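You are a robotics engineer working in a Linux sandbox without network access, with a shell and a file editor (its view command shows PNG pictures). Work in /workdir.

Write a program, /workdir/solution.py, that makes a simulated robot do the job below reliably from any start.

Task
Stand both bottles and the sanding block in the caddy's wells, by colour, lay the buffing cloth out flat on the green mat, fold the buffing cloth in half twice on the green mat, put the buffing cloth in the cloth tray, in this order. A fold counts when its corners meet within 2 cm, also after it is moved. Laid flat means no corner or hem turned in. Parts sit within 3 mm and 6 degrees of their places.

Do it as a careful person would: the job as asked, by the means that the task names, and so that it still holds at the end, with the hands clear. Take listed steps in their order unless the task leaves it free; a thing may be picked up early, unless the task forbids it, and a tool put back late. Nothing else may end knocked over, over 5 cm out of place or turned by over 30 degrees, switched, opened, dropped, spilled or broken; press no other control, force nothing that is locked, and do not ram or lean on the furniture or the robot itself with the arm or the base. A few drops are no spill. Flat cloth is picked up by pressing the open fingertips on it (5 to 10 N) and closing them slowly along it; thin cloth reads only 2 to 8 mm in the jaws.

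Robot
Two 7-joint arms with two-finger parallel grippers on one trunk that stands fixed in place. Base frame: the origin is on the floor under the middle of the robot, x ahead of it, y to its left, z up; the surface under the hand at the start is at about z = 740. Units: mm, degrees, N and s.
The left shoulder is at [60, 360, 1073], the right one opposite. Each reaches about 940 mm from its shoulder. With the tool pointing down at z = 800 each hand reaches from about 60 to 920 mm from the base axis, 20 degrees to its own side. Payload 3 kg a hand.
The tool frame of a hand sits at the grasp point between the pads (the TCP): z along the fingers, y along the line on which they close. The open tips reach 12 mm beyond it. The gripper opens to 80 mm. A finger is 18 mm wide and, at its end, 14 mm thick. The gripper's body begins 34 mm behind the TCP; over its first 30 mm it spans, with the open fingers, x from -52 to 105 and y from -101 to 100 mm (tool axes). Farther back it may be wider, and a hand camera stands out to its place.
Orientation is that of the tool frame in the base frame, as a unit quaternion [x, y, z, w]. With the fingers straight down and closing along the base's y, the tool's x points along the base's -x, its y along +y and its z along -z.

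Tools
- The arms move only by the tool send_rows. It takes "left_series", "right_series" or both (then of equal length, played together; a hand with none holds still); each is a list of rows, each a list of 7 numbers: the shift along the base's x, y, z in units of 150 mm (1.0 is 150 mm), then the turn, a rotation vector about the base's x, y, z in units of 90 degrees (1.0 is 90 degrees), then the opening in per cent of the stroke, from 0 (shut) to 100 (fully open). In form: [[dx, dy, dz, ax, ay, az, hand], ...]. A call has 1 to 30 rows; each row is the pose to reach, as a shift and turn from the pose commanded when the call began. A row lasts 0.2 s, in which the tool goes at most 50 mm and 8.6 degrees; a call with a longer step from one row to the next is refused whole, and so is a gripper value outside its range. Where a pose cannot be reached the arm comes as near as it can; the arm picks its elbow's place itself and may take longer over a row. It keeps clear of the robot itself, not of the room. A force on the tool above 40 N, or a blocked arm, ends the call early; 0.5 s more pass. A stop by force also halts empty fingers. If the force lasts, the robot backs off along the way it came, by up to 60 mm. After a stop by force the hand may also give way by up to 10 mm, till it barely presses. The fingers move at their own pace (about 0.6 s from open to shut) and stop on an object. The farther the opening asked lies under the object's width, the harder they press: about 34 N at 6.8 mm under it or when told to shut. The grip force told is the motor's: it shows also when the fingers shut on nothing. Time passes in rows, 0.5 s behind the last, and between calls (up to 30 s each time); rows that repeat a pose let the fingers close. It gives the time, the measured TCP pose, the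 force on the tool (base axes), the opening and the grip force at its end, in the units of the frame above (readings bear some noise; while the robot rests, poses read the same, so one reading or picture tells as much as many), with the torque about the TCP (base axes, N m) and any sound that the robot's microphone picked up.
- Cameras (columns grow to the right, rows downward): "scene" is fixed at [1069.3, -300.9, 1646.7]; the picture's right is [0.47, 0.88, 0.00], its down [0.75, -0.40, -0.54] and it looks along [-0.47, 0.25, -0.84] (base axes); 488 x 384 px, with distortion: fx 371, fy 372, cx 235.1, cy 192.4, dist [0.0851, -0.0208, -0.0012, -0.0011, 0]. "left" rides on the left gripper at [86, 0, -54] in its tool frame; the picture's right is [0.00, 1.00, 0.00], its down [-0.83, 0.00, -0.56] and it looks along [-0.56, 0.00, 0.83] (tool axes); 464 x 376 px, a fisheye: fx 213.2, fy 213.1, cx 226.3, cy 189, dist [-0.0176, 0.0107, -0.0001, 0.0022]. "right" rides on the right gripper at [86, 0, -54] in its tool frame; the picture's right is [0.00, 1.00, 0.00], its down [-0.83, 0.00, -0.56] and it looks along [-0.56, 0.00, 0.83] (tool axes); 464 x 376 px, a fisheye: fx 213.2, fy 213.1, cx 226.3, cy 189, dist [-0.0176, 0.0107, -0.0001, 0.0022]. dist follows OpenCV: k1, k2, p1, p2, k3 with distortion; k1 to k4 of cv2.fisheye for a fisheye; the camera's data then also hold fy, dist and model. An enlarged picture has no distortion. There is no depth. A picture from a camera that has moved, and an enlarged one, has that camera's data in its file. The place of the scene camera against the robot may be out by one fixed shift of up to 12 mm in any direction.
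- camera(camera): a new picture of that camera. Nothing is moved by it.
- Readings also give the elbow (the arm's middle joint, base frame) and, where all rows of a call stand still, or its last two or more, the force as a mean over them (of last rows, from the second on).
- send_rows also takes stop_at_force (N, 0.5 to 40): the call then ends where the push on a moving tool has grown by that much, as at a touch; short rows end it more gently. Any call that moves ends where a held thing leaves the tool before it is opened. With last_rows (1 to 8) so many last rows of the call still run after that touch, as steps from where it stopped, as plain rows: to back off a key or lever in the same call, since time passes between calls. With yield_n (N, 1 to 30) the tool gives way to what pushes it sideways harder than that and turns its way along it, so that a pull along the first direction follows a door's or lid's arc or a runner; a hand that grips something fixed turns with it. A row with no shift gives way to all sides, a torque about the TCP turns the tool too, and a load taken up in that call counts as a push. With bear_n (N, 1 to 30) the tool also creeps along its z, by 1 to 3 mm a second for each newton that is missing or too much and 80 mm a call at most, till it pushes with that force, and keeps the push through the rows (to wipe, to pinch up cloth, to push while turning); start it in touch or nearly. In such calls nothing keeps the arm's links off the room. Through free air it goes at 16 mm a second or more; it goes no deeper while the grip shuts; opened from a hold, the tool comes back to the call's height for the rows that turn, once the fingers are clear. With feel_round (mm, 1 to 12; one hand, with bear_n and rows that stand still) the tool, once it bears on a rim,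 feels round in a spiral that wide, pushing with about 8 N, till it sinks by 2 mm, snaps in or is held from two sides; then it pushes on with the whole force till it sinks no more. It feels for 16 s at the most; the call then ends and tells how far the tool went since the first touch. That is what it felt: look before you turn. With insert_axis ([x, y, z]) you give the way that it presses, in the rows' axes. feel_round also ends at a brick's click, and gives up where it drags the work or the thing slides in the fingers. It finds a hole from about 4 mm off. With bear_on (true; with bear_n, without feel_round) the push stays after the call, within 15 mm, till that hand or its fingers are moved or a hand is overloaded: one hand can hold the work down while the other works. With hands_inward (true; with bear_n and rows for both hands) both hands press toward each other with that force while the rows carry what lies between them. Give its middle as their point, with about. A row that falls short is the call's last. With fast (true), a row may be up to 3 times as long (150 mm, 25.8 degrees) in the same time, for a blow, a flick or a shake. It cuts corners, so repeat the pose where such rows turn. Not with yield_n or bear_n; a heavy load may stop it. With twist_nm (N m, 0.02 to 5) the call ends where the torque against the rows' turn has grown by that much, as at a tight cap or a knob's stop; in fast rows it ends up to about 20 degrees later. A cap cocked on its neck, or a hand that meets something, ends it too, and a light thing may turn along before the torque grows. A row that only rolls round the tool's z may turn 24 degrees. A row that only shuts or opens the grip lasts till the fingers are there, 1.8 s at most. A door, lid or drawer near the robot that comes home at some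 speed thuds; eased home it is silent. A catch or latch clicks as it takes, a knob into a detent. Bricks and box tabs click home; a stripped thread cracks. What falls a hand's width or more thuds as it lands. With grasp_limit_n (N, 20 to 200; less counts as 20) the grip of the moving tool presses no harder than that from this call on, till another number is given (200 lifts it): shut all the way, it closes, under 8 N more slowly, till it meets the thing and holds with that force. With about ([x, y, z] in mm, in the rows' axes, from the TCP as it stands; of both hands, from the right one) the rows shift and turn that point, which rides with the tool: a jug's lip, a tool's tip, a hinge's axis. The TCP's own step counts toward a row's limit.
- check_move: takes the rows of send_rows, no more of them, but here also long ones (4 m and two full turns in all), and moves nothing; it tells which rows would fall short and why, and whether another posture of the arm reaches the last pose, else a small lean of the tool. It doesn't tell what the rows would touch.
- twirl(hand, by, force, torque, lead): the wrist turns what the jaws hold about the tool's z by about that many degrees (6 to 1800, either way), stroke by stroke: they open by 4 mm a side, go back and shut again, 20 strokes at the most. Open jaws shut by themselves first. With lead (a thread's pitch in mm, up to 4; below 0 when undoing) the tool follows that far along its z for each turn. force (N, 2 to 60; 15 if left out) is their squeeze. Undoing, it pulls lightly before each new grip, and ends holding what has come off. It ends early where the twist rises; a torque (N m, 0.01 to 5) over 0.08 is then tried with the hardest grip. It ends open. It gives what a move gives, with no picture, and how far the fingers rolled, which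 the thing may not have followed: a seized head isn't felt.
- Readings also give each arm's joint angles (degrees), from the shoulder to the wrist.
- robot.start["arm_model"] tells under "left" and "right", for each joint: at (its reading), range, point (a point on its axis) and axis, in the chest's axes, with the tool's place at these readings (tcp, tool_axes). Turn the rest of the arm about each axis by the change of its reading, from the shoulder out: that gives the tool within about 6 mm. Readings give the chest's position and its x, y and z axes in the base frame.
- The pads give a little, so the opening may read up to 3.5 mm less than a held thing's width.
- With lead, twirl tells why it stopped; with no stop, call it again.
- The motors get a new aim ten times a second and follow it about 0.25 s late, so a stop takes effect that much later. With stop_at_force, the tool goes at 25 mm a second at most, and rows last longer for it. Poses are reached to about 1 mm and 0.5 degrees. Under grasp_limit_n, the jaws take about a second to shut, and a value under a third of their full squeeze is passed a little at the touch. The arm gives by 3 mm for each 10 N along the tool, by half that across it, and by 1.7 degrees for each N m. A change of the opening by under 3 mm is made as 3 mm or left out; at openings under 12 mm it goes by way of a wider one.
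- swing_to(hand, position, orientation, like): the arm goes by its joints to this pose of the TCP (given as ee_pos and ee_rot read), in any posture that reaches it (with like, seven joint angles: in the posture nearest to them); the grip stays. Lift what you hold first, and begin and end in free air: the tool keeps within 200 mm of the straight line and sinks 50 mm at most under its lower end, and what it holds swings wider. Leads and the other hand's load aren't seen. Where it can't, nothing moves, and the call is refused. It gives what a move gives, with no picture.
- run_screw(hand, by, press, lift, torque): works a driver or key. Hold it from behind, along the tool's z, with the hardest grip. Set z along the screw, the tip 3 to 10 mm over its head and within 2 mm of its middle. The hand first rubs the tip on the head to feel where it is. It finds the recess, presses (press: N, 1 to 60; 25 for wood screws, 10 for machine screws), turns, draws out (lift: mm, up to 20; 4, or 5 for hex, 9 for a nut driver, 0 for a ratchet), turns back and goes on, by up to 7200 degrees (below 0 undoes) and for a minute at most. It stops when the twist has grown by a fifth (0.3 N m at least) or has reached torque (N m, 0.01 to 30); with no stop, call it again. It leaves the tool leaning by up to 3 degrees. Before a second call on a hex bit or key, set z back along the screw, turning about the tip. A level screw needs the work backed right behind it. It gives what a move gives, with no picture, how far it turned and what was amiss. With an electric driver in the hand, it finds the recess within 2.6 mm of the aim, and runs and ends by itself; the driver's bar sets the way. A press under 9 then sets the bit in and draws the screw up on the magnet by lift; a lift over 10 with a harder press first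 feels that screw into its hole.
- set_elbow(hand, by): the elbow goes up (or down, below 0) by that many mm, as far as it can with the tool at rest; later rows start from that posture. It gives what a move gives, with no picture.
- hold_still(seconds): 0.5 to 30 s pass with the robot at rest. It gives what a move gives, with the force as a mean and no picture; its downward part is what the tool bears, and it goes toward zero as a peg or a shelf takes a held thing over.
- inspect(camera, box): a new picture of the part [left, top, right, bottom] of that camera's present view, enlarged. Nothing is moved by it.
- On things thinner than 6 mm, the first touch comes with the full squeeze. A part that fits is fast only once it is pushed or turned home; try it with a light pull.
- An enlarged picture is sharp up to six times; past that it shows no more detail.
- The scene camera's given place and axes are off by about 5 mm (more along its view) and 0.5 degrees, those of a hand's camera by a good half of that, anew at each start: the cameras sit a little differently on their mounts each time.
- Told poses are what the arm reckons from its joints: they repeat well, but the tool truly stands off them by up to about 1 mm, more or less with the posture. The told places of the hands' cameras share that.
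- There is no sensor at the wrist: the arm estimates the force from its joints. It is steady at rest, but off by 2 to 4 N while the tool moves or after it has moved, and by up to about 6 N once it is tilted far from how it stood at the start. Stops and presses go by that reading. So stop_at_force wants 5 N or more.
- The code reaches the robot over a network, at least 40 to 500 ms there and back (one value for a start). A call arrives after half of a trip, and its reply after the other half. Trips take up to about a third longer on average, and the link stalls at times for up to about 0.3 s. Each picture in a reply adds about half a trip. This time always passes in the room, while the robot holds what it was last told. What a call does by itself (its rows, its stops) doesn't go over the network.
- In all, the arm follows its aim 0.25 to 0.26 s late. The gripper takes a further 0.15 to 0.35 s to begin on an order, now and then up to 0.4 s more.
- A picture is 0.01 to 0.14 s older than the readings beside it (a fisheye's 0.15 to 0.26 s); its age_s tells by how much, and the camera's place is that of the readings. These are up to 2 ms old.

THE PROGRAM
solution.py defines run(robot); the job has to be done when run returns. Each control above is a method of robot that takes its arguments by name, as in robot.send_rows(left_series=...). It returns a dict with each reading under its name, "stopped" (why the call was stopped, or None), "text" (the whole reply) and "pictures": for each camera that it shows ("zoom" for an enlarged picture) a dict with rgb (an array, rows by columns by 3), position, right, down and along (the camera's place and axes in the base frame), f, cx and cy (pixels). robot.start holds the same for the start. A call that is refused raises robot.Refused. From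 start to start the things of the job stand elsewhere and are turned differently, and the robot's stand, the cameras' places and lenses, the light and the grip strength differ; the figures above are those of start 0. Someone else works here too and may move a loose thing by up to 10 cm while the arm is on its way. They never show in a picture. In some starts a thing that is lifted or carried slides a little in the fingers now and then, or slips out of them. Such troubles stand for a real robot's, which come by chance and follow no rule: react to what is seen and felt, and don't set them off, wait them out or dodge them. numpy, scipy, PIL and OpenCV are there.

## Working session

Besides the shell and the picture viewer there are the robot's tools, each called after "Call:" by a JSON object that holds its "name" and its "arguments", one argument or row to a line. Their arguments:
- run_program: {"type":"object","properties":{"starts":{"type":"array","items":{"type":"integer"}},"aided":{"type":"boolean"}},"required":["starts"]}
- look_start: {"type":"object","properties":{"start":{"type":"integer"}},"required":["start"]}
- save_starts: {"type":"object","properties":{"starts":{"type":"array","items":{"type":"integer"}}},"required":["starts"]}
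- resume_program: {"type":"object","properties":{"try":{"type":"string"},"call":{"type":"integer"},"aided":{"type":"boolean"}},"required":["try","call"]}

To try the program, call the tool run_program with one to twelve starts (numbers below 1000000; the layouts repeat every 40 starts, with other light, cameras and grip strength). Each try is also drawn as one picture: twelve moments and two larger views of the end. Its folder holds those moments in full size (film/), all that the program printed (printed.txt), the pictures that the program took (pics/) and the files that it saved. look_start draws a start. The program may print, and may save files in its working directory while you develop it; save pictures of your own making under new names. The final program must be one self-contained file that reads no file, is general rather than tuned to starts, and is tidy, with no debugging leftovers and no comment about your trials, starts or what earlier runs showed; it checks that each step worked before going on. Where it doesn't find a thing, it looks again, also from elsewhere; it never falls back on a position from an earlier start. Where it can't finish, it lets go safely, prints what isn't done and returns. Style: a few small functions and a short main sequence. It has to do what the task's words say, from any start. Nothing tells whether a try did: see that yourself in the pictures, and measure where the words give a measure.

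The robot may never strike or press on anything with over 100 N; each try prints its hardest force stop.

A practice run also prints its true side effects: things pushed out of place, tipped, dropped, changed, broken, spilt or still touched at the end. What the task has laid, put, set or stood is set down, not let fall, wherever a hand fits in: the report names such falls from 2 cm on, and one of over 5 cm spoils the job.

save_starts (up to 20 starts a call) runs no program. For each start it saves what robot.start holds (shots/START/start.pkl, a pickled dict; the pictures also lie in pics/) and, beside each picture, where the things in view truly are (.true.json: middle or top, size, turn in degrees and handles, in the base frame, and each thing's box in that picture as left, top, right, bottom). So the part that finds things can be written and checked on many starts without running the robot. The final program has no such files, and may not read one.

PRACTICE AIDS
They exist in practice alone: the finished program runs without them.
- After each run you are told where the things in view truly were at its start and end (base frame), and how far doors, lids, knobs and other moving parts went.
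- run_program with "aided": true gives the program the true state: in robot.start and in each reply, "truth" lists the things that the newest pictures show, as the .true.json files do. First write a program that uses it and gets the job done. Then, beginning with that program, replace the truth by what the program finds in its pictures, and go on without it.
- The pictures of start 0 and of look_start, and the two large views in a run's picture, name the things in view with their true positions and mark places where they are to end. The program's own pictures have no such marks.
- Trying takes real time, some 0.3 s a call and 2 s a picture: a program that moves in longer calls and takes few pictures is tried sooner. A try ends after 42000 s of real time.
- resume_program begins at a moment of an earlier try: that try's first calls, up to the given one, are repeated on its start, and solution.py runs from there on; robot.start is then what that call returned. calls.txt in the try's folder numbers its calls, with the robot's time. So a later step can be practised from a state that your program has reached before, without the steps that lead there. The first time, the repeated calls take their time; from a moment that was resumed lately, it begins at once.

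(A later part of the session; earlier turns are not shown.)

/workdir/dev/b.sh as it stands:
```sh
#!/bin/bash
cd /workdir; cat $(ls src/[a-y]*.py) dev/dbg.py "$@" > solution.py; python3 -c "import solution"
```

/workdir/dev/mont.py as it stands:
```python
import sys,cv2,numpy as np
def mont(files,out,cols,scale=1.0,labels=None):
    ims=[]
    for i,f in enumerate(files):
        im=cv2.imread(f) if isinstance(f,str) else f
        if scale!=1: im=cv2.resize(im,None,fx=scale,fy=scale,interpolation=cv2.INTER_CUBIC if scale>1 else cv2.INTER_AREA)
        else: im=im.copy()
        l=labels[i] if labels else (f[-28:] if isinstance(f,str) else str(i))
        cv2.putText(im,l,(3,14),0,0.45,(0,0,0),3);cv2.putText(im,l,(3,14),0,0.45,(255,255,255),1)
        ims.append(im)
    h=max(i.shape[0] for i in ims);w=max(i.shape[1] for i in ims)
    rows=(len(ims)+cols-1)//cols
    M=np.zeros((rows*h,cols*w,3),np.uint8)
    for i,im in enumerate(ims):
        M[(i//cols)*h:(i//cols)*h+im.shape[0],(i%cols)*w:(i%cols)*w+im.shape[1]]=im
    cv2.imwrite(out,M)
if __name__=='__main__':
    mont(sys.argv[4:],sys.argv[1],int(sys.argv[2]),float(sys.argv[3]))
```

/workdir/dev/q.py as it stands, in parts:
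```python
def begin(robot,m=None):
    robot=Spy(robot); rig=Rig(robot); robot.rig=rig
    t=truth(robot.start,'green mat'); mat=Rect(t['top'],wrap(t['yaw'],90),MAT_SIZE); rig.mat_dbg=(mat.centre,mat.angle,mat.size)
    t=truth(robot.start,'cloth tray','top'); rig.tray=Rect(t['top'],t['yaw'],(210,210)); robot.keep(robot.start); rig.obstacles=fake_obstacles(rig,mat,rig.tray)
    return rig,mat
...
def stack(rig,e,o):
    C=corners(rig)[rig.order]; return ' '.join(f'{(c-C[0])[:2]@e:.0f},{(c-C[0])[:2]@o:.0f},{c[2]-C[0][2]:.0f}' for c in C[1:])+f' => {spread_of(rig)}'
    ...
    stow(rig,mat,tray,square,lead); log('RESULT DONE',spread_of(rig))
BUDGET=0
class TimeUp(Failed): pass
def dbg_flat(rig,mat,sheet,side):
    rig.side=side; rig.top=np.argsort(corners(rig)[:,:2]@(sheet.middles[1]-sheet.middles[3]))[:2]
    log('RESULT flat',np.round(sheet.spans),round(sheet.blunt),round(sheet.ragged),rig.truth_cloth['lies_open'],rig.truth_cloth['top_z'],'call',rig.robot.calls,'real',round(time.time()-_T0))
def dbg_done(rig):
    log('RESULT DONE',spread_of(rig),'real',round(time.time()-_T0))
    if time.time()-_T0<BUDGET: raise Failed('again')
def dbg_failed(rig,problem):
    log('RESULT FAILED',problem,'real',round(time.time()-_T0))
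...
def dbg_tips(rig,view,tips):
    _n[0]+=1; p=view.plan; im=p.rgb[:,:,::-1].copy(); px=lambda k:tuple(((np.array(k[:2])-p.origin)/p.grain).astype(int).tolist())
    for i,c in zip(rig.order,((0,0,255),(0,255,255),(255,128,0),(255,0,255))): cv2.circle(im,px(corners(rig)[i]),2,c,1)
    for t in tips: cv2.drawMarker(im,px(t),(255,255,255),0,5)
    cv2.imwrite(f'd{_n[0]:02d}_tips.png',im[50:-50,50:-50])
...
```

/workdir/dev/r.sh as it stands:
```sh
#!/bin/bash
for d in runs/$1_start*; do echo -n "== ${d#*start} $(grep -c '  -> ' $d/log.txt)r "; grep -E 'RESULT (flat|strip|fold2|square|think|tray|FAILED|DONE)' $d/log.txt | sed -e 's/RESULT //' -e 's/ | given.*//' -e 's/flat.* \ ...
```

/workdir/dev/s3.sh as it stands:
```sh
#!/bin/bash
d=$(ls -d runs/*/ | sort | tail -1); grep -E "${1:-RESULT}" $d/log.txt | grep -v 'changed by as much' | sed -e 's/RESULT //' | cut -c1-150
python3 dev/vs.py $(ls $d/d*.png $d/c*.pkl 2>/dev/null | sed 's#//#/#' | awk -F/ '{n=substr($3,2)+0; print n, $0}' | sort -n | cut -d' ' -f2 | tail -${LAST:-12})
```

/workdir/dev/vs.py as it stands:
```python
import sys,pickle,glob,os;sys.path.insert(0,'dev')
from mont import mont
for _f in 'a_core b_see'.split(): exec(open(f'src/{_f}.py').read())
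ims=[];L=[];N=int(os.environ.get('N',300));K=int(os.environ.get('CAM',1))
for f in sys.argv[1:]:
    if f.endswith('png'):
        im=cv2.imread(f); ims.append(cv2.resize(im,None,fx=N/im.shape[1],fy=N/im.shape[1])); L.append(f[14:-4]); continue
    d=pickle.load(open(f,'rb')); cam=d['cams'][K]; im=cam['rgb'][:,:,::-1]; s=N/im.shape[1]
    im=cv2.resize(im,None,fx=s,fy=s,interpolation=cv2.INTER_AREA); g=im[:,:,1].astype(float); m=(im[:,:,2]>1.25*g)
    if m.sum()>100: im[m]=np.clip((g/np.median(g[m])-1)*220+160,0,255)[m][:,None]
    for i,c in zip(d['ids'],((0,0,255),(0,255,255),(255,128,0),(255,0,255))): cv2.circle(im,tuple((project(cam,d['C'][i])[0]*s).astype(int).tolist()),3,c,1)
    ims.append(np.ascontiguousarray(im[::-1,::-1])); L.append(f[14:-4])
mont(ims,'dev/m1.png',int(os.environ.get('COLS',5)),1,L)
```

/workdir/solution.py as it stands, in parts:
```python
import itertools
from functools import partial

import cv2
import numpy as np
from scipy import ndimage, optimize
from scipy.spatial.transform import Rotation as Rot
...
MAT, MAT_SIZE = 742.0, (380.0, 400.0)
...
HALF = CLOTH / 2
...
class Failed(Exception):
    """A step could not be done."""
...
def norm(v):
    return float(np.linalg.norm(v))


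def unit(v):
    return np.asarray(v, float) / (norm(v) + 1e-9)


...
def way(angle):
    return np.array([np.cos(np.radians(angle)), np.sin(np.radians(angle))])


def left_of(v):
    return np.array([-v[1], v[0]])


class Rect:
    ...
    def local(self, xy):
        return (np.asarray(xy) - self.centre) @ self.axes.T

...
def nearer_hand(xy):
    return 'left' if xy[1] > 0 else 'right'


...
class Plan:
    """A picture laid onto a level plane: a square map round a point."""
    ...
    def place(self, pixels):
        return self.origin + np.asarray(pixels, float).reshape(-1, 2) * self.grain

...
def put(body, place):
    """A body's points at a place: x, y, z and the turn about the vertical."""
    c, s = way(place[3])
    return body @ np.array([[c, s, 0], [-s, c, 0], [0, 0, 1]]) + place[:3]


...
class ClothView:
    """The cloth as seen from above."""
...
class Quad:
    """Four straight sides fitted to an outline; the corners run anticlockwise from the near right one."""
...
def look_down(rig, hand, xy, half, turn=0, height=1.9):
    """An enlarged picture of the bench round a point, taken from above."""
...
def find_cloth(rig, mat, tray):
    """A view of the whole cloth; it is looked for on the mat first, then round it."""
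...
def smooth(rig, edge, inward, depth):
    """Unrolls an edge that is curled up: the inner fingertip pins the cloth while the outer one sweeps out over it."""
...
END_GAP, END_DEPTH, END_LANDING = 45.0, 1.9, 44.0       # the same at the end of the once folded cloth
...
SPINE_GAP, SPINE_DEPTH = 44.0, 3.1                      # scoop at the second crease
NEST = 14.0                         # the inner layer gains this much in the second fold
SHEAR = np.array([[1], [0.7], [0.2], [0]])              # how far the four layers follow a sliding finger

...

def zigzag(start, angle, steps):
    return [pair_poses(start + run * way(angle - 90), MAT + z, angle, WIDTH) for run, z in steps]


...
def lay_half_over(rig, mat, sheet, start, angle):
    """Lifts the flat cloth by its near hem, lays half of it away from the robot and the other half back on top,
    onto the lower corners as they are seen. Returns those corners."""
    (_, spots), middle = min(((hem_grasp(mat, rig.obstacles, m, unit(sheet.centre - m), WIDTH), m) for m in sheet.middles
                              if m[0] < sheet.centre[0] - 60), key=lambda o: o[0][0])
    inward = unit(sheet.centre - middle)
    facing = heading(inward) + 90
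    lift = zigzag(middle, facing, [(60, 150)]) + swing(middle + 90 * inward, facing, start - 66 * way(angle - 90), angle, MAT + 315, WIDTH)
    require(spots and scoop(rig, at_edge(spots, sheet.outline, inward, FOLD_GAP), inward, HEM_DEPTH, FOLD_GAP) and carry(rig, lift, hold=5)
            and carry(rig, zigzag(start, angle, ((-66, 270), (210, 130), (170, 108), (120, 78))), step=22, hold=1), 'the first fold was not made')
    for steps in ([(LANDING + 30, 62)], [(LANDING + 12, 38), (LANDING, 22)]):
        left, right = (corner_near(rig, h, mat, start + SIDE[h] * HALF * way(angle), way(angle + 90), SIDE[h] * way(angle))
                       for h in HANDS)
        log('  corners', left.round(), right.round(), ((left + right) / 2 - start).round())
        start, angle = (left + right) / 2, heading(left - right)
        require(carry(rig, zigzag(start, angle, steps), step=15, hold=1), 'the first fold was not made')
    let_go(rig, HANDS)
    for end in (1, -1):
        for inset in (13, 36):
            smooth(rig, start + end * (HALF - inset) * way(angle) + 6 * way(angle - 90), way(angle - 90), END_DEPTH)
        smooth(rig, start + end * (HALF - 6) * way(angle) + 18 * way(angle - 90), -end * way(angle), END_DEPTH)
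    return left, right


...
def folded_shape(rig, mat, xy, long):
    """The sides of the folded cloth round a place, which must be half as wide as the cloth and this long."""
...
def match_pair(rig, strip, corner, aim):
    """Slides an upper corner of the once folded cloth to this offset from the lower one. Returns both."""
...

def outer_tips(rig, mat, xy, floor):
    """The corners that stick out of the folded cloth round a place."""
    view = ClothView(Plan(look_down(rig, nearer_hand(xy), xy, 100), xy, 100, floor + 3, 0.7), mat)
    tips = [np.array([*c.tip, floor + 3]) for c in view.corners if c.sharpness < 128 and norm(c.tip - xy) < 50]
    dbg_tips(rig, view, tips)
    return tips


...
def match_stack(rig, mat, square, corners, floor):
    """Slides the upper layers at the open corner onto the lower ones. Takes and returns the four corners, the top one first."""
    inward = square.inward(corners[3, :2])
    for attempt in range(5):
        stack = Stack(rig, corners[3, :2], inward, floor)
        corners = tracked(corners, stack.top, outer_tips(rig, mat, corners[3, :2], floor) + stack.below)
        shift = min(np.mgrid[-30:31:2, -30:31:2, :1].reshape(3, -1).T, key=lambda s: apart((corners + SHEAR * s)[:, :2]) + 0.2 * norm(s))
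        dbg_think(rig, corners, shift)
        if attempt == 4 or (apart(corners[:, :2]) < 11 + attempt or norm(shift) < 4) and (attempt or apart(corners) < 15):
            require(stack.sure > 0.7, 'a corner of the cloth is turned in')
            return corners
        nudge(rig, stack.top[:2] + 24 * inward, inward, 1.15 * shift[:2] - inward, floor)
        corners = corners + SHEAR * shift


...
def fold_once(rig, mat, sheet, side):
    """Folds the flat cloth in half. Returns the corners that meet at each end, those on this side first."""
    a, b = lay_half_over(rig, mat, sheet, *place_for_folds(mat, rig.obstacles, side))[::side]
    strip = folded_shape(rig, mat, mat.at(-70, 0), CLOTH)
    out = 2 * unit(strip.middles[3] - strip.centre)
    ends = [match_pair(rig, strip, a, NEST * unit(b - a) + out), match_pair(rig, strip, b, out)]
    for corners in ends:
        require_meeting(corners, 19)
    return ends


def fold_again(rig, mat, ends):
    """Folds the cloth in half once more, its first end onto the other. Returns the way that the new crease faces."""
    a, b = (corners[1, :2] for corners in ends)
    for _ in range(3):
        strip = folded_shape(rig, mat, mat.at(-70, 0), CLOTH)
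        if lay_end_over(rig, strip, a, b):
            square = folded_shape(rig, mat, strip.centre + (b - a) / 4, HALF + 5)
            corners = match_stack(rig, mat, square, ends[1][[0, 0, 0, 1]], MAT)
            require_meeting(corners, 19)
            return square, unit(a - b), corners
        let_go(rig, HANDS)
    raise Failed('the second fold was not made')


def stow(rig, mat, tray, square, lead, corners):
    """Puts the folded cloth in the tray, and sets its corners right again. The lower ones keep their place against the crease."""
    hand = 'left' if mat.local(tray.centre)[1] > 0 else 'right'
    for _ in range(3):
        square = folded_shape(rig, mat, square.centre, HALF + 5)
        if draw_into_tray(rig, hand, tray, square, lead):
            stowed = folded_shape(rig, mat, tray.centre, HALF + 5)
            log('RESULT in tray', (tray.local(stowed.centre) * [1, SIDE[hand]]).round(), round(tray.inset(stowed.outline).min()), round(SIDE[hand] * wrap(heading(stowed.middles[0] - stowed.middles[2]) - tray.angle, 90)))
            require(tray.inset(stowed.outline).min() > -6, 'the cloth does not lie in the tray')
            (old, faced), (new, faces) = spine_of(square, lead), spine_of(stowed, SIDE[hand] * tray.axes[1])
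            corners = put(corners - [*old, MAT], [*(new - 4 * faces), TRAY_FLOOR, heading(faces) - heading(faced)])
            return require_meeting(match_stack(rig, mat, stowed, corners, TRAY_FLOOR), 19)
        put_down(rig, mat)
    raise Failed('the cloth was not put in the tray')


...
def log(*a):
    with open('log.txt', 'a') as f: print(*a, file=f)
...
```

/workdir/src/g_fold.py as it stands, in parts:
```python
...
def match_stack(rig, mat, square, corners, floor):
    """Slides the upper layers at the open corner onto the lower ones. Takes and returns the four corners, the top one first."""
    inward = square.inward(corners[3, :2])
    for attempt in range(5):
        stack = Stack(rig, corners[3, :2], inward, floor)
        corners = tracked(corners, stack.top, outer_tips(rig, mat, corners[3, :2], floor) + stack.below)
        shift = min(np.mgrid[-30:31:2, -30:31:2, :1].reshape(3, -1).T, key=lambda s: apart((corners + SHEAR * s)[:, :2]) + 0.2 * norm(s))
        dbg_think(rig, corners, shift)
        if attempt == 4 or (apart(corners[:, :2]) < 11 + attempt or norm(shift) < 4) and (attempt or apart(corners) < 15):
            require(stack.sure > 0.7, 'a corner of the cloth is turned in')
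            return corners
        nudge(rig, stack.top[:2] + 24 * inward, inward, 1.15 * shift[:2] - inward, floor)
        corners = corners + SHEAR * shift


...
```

View /workdir/dev/m1.png

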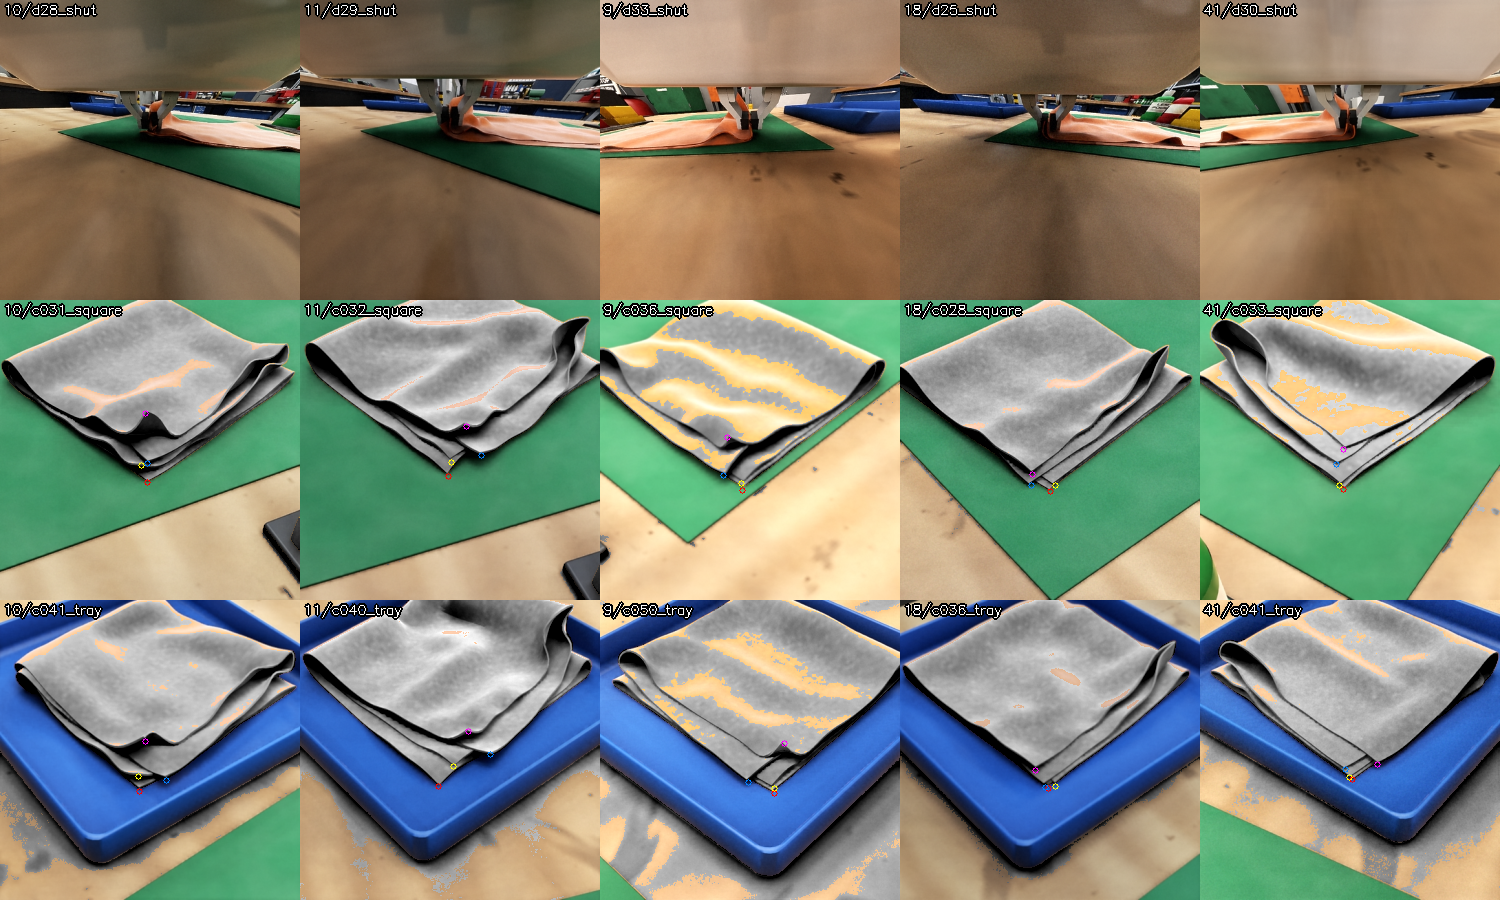

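```bash
cd /workdir; grep -E 'RESULT (tray|square)' runs/170_start{10,40,41,19}/log.txt | sed 's/runs.170_start//; s/.log.txt:RESULT//' | cut -c1-150; N=240 COLS=6 python3 dev/vs.py runs/170_start{10,40,41,19}/*_tips.png
```

```text
10 square -5,-0,10 -5,-5,9 -18,-17,31 =25/40 | given 2,0 seen 6,3,17(73) 3,5,22(54) -7,-10,27(-31) @ 358
10 square -1,3,7 -2,-1,7 0,-1,21 =4/21 | given 6,3 seen 2,-0,2(60) -3,2,2(71) -12,7,15(82) @ 370
10 square -0,4,5 8,-3,6 12,-4,20 =14/23 | given 4,3 seen 1,3,4(36) -2,3,4(78) -1,3,14(86) @ 381
10 tray -3,-2,8 10,-12,7 -10,-15,22 =20/28 | given 1,-7 seen 8,-14,8(71) 9,-13,8(74) -24,-5,14(75) @ 408
10 tray 2,-3,9 29,-20,1 18,-23,18 =36/36 | given 9,-12 seen -1,1,2(64) 26,-15,10(68) 4,-17,10(85) @ 419
40 square -1,-7,0 5,-9,6 -7,-6,6 =12/12 | given -1,1 seen 1,2,3(70) 9,2,18(53) -8,-7,8(93) @ 324
40 tray -1,-8,0 -1,-10,5 -23,-2,3 =23/23 | given -4,0 seen 2,-8,2(81) -2,-12,5(82) -23,-4,6(93) @ 356
40 tray 3,-8,0 9,-11,5 -6,-5,7 =16/16 | given -1,-3 seen 0,0,1(42) -1,-1,1(82) 7,-3,19(57) @ 367
41 square 1,-3,2 -6,-13,7 -17,-18,8 =25/26 | given -2,-1 seen 2,-2,6(96) -7,-13,7(87) -19,-18,8(91) @ 312
41 square 1,-2,1 1,-6,4 -7,2,5 =11/11 | given -2,-0 seen 0,-1,1(60) -0,-2,0(72) -7,2,6(95) @ 323
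41 tray 1,-2,1 -0,-6,4 -17,4,4 =20/20 | given 2,3 seen 1,-1,2(82) 2,-6,7(74) -17,6,6(94) @ 353
41 tray 3,-2,1 17,-13,0 3,-2,4 =21/21 | given 2,-2 seen 20,-0,0(-33) 14,-0,11(17) 4,-1,6(96) @ 364
19 square -2,-12,0 2,-9,17 -7,-15,20 =17/26 | given -0,0 seen 0,-2,11(53) -1,0,26(20) -16,-12,13(64) @ 402
19 square 0,-9,1 11,-2,11 7,4,16 =14/21 | given -1,1 seen 6,1,7(14) 4,1,7(39) 4,5,15(88) @ 413
19 tray -4,-12,1 4,-10,15 -11,-4,13 =17/19 | given -2,-6 seen 0,-0,4(71) -10,-2,10(73) -13,-5,14(88) @ 447
19 tray -6,-11,1 4,-10,13 -8,-4,13 =14/17 | given -3,-4 seen -0,-1,2(75) -11,-2,7(78) -10,-5,13(89) @ 458
```

View /workdir/dev/m1.png

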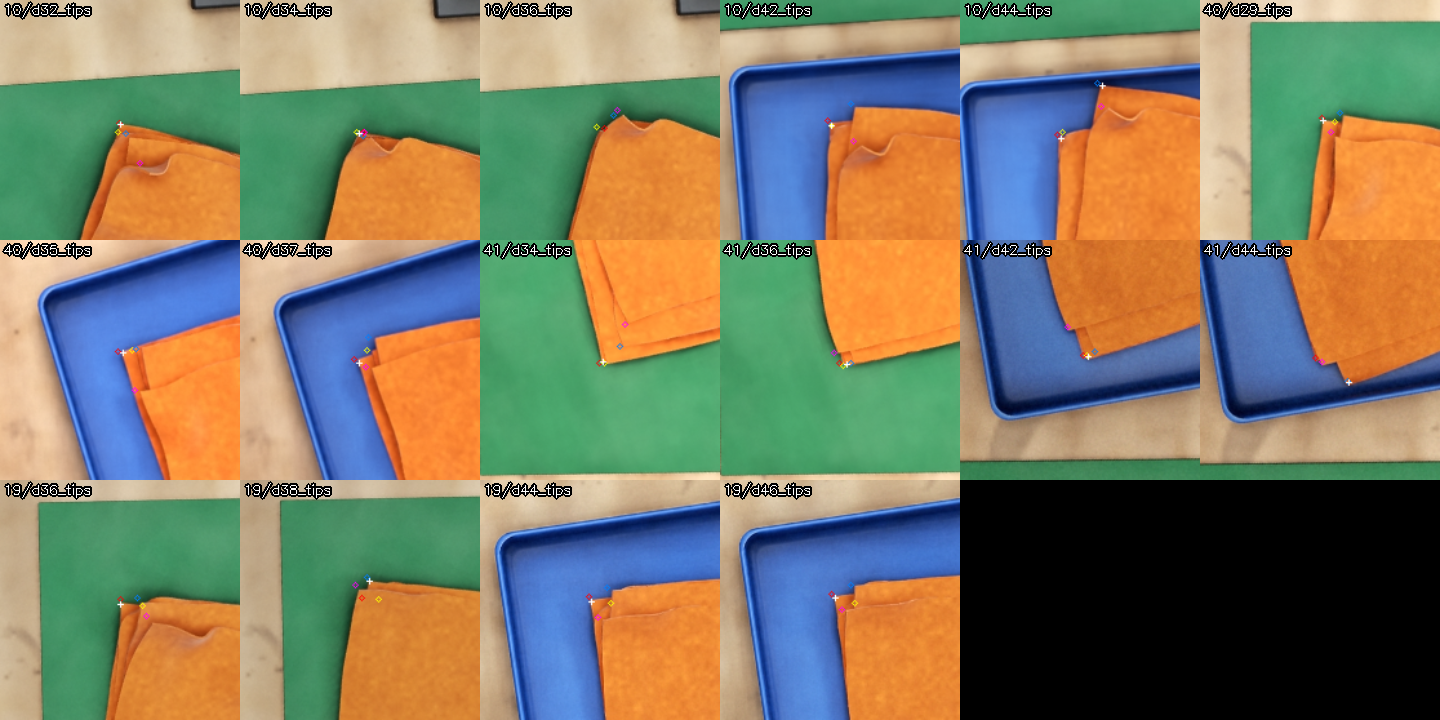

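```bash
cd /workdir; rm -rf src_bak170; cp -r src src_bak170; grep -h '  smooth' runs/170_start*/log.txt | awk '{print $NF}' | sort -n | awk '{a[NR]=$1} END{print NR, a[int(NR/2)], a[int(NR*0.9)], a[NR]}'; grep -c '  smooth.* [0-9][0-9][0-9]$' runs/170_start*/log.txt | tr '\n' ' '
cat > dev/final.py <<'EOF'
"""strip the debugging statements and write solution.py"""
import ast,glob,re,sys
s=''.join(open(f).read() for f in sorted(glob.glob('src/[a-y]*.py')))
L=s.split('\n'); drop=set(i for i,l in enumerate(L) if l.rstrip().endswith('# DBG'))
for n in ast.walk(ast.parse(s)):
    if isinstance(n,ast.Expr) and isinstance(n.value,ast.Call) and isinstance(n.value.func,ast.Name) and re.match(r'(log|dbg\w*|snap)$',n.value.func.id):
        drop|=set(range(n.lineno-1,n.end_lineno))
s='\n'.join(l for i,l in enumerate(L) if i not in drop).rstrip()+'\n'
out=sys.argv[1] if len(sys.argv)>1 else 'solution.py'
open(out,'w').write(s); t=ast.parse(s)
assert not re.search(r'dbg|DBG|Spy|[^.]log\(|truth|\.calls',s), re.findall(r'.*(?:dbg|DBG|Spy|[^.]log\(|truth|\.calls).*',s)
used={n.id for n in ast.walk(t) if isinstance(n,ast.Name) and isinstance(n.ctx,ast.Load)}|{n.attr for n in ast.walk(t) if isinstance(n,ast.Attribute) and isinstance(n.ctx,ast.Load)}
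import builtins
defined=set(dir(builtins))|{n.name for n in ast.walk(t) if isinstance(n,(ast.FunctionDef,ast.ClassDef,ast.ExceptHandler))}|{n.id for n in ast.walk(t) if isinstance(n,ast.Name) and isinstance(n.ctx,ast.Store)}|{n.arg for n in ast.walk(t) if isinstance(n,ast.arg)}|{a.asname or a.name for n in ast.walk(t) if isinstance(n,(ast.Import,ast.ImportFrom)) for a in n.names}
print('undefined',{n.id for n in ast.walk(t) if isinstance(n,ast.Name)}-defined)
print('unused',sorted(x for x in (defined-set(dir(builtins))|{n.attr for n in ast.walk(t) if isinstance(n,ast.Attribute) and isinstance(n.ctx,ast.Store)})-used if x))
for f in ast.walk(t):
    if isinstance(f,ast.FunctionDef):
        st={n.id for n in ast.walk(f) if isinstance(n,ast.Name) and isinstance(n.ctx,ast.Store)}|{a.arg for a in f.args.args}
        ld={n.id for n in ast.walk(f) if isinstance(n,ast.Name) and isinstance(n.ctx,ast.Load)}
        if st-ld-{'_','self'}: print('  ',f.name,st-ld-{'_','self'})
print(len(s.split('\n')),'lines; over 130:',sum(len(l)>130 for l in s.split('\n')))
EOF
python3 - <<'EOF'
import sys; sys.path.insert(0,'dev'); from ed import *
sub('a_core','from scipy import ndimage, optimize','from scipy import ndimage, optimize, signal')
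sub('a_core','from functools import partial\n','')
sub('g_fold','''        for inset in (13, 36):
            smooth(rig, start + end * (HALF - inset) * way(angle) + 6 * way(angle - 90), way(angle - 90), END_DEPTH)
        smooth(rig, start + end * (HALF - 6) * way(angle) + 18 * way(angle - 90), -end * way(angle), END_DEPTH)
''','''        smooth_corner(rig, start + end * HALF * way(angle), way(angle - 90), -end * way(angle))
''')
sub('g_fold','def zigzag(','''def smooth_corner(rig, corner, across, along):
    """Smooths a corner next to a grip: twice across the edge that was gripped, and once along it."""
    for inset in (13, 36):
        smooth(rig, corner + inset * along + 6 * across, across, END_DEPTH)
    smooth(rig, corner + 6 * along + 18 * across, along, END_DEPTH)


def zigzag(''')
fn('g_fold','outer_tips','''
def outer_tips(rig, mat, xy, inward, floor):
    """The corners that stick out of the folded cloth round a place."""
    view = ClothView(Plan(look_down(rig, nearer_hand(xy), xy, 100), xy, 100, floor + 3, 0.7), mat)
    tips = view.outline[signal.find_peaks(np.tile(view.outline @ -inward, 2), prominence=1.1)[0] % len(view.outline)]
    tips = [np.array([*(tip - inward), floor + 3]) for tip in tips if norm(tip - xy) < 50]
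    dbg_tips(rig, view, tips)
    return tips
''')
sub('g_fold','outer_tips(rig, mat, corners[3, :2], floor)','outer_tips(rig, mat, corners[3, :2], inward, floor)')
sub('g_fold','NEST = 14.0                         # the inner layer gains this much in the second fold','NEST = 14.0                         # the inner layer gains this much in the second fold\nSHORT = np.array([[7], [0], [0], [0]])                  # the top layer draws back this far whenever it is laid')
sub('g_fold','match_pair(rig, strip, b, out)]','match_pair(rig, strip, b, 6 * unit(b - a) + out)]')
sub('g_fold','''            square = folded_shape(rig, mat, strip.centre + (b - a) / 4, HALF + 5)
            corners = match_stack(rig, mat, square, ends[1][[0, 0, 0, 1]], MAT)
''','''            dbg_look(rig, unit(b - a), 'dropped')
            smooth_corner(rig, b, unit(a - b), unit(strip.middles[1] - strip.middles[3]))
            square = folded_shape(rig, mat, strip.centre + (b - a) / 4, HALF + 5)
            corners = match_stack(rig, mat, square, ends[1][[0, 0, 0, 1]] + SHORT * [*unit(a - b), 0], MAT)
''')
sub('g_fold','corners = put(corners - [*old, MAT], ','corners = put(corners + SHORT * [*faced, 0] - [*old, MAT], ')
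s=open('dev/q.py').read()
s=s.replace('BUDGET=0','BUDGET=2600').replace("    if time.time()-_T0<BUDGET: raise Failed('again')\n","")
s+='''def dbg_look(rig,e,name):
    rig.robot.camera(camera='scene'); o=left_of(e)*np.sign(e[1]); log('RESULT',name,stack(rig,e,o).split(' =>')[0])
'''
open('dev/q.py','w').write(s)
s=open('dev/r.sh').read().replace('fold2|square','fold2|dropped|square').replace("-e 's/strip//'","-e 's/strip//; s/dropped [^ ]*/D/; s/the corners of the folded cloth are//'")
open('dev/r.sh','w').write(s)
EOF
python3 dev/final.py /tmp/final.py
cat > dev/o1.py <<'EOF'
def run(robot):
    rig,mat=begin(robot); tray=rig.tray; side=rig.side=int(np.sign(mat.local(tray.centre)[1]))
    sheet=Quad(find_cloth(rig,mat,tray).outline); dbg_flat(rig,mat,sheet,side)
    try:
        ends=fold_once(rig,mat,sheet,side); folded=fold_again(rig,mat,ends); stow(rig,mat,tray,*folded); dbg_done(rig)
    except Failed as e: log('RESULT FAILED',e)
EOF
dev/b.sh dev/q.py dev/o1.py
```

```text
140 1 5 783
runs/170_start10/log.txt:0 runs/170_start11/log.txt:1 runs/170_start13/log.txt:0 runs/170_start18/log.txt:0 runs/170_start19/log.txt:0 runs/170_start3/log.txt:0 runs/170_start40/log.txt:0 runs/170_start41/log.txt:0 runs/170_start44/log.txt:1 runs/170_start6/log.txt:0 runs/170_start7/log.txt:2 runs/170_start9/log.txt:0 undefined set()
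unused ['_', '__init__', 'c2']
   calibrate {'place'}
   spread_cloth {'c2'}
   lay_end_over {'cost'}
1846 lines; over 130: 18
```

Call:
{"name": "resume_program", "arguments": {
  "try": "156_start0",
  "call": 161,
  "aided": true
}}

```text
start 0: the program ran to its end; ended at 710 s after 162 calls; force stops 1, the hardest at 56 N; side effects: none; picture: runs/171_start0/film.png
truly, at the start (base frame, mm): polish bottle middle [852.0, -316.0, 790.0], turned -155.0 degrees; sealant bottle middle [525.0, -319.0, 786.0], turned 58.0 degrees; sanding block middle [676.0, -437.0, 763.0], turned -91.0 degrees; buffing cloth middle [568.0, 45.0, 763.0], its own corners [[608.0, -19.0, 743.0], [663.0, 52.0, 767.0], [519.0, 28.0, 743.0], [504.0, -41.0, 753.0]], 22% lying open; green mat top [609.0, -15.0, 742.0], turned 90.0 degrees; cloth tray top [691.0, 353.0, 744.0], turned 73.0 degrees; polishing caddy middle [680.0, -285.0, 754.0], turned -180.0 degrees; red plug middle [583.0, -530.0, 746.0], turned 90.0 degrees; right lamp cluster middle [485.0, -601.0, 804.0], turned 90.0 degrees; red plug middle [583.0, -580.0, 746.0], turned 90.0 degrees; red test lead middle [702.0, -555.0, 742.0]; cloth tray middle [691.0, 353.0, 752.0], turned 73.0 degrees; blue plug middle [583.0, -630.0, 746.0], turned 90.0 degrees; blue plug middle [583.0, -680.0, 746.0], turned 90.0 degrees
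truly, at the end (base frame, mm): polish bottle middle [742.0, -285.0, 798.0], turned -51.0 degrees; sealant bottle middle [684.0, -285.0, 794.0], turned 30.0 degrees; sanding block middle [623.0, -286.0, 771.0], turned 1.0 degrees; buffing cloth middle [542.0, -93.0, 747.0], its own corners [[492.0, -177.0, 750.0], [486.0, -172.0, 747.0], [483.0, -168.0, 743.0], [481.0, -170.0, 753.0]], 27% lying open; green mat top [609.0, -15.0, 742.0], turned 90.0 degrees; cloth tray top [691.0, 353.0, 744.0], turned 73.0 degrees; polishing caddy middle [680.0, -285.0, 754.0], turned -180.0 degrees
```

```bash
cd /workdir; rm -f dev/m1.png; dev/r.sh 171; LAST=15 N=240 COLS=6 dev/s3.sh '  smooth'
```

```text
== 0 0r F0.96;A 6,0,-2;A 7,2,-5;B 0,-2,4;B 5,-0,8;f 2.3 3.2 30;D 12,-10,5 4,-8,9;SQ 4,-2,4 11,-9,7 1,-1,10 =14/16~15/19;SQ 4,-2,4 10,-7,7 2,2,10 =13/15~14/19;FAILED  19 mm apart;
  smooth left [441. 106.] 2
  smooth left [444.  83.] 0
  smooth left [451. 115.] 4
  smooth right [ 483. -160.] 1
  smooth right [ 479. -138.] 1
  smooth right [ 496. -166.] 5
  smooth right [ 493. -159.] 5
  smooth right [ 516. -155.] 1
  smooth right [ 484. -149.] 1
```

View /workdir/dev/m1.png

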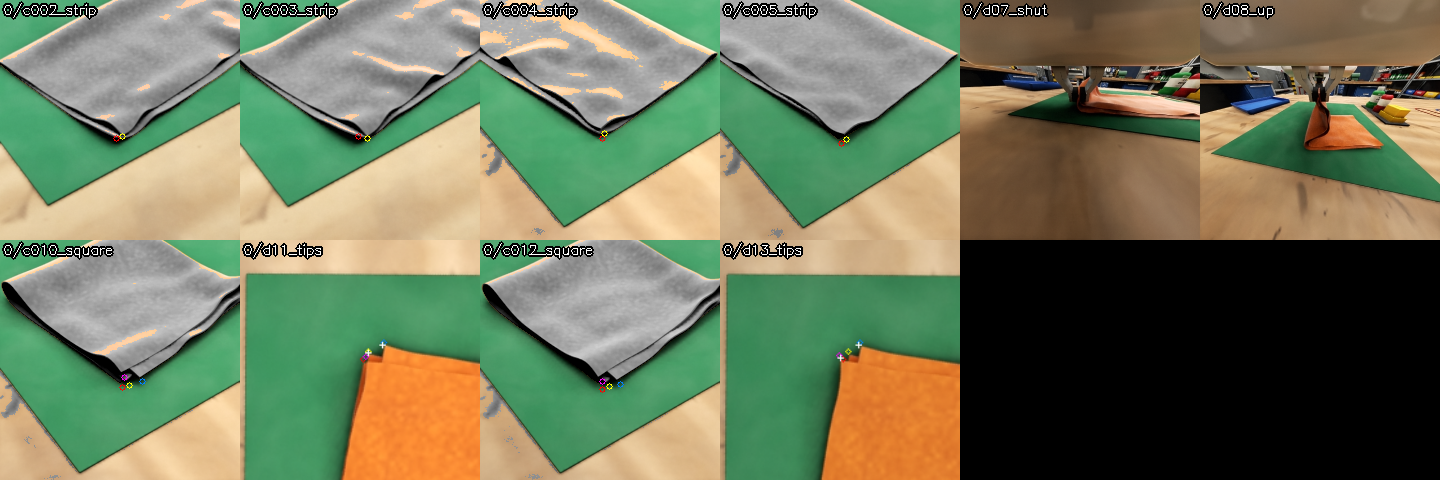

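```bash
cd /workdir; python3 - <<'EOF'
import sys; sys.path.insert(0,'dev'); from ed import *
sub('g_fold','''+ stack.below)
''','''+ stack.below)
        corners[:, 2] = np.linspace(stack.top[2], floor + 3, 4)
''')
EOF
dev/b.sh dev/q.py
```

```text
(no output)
```

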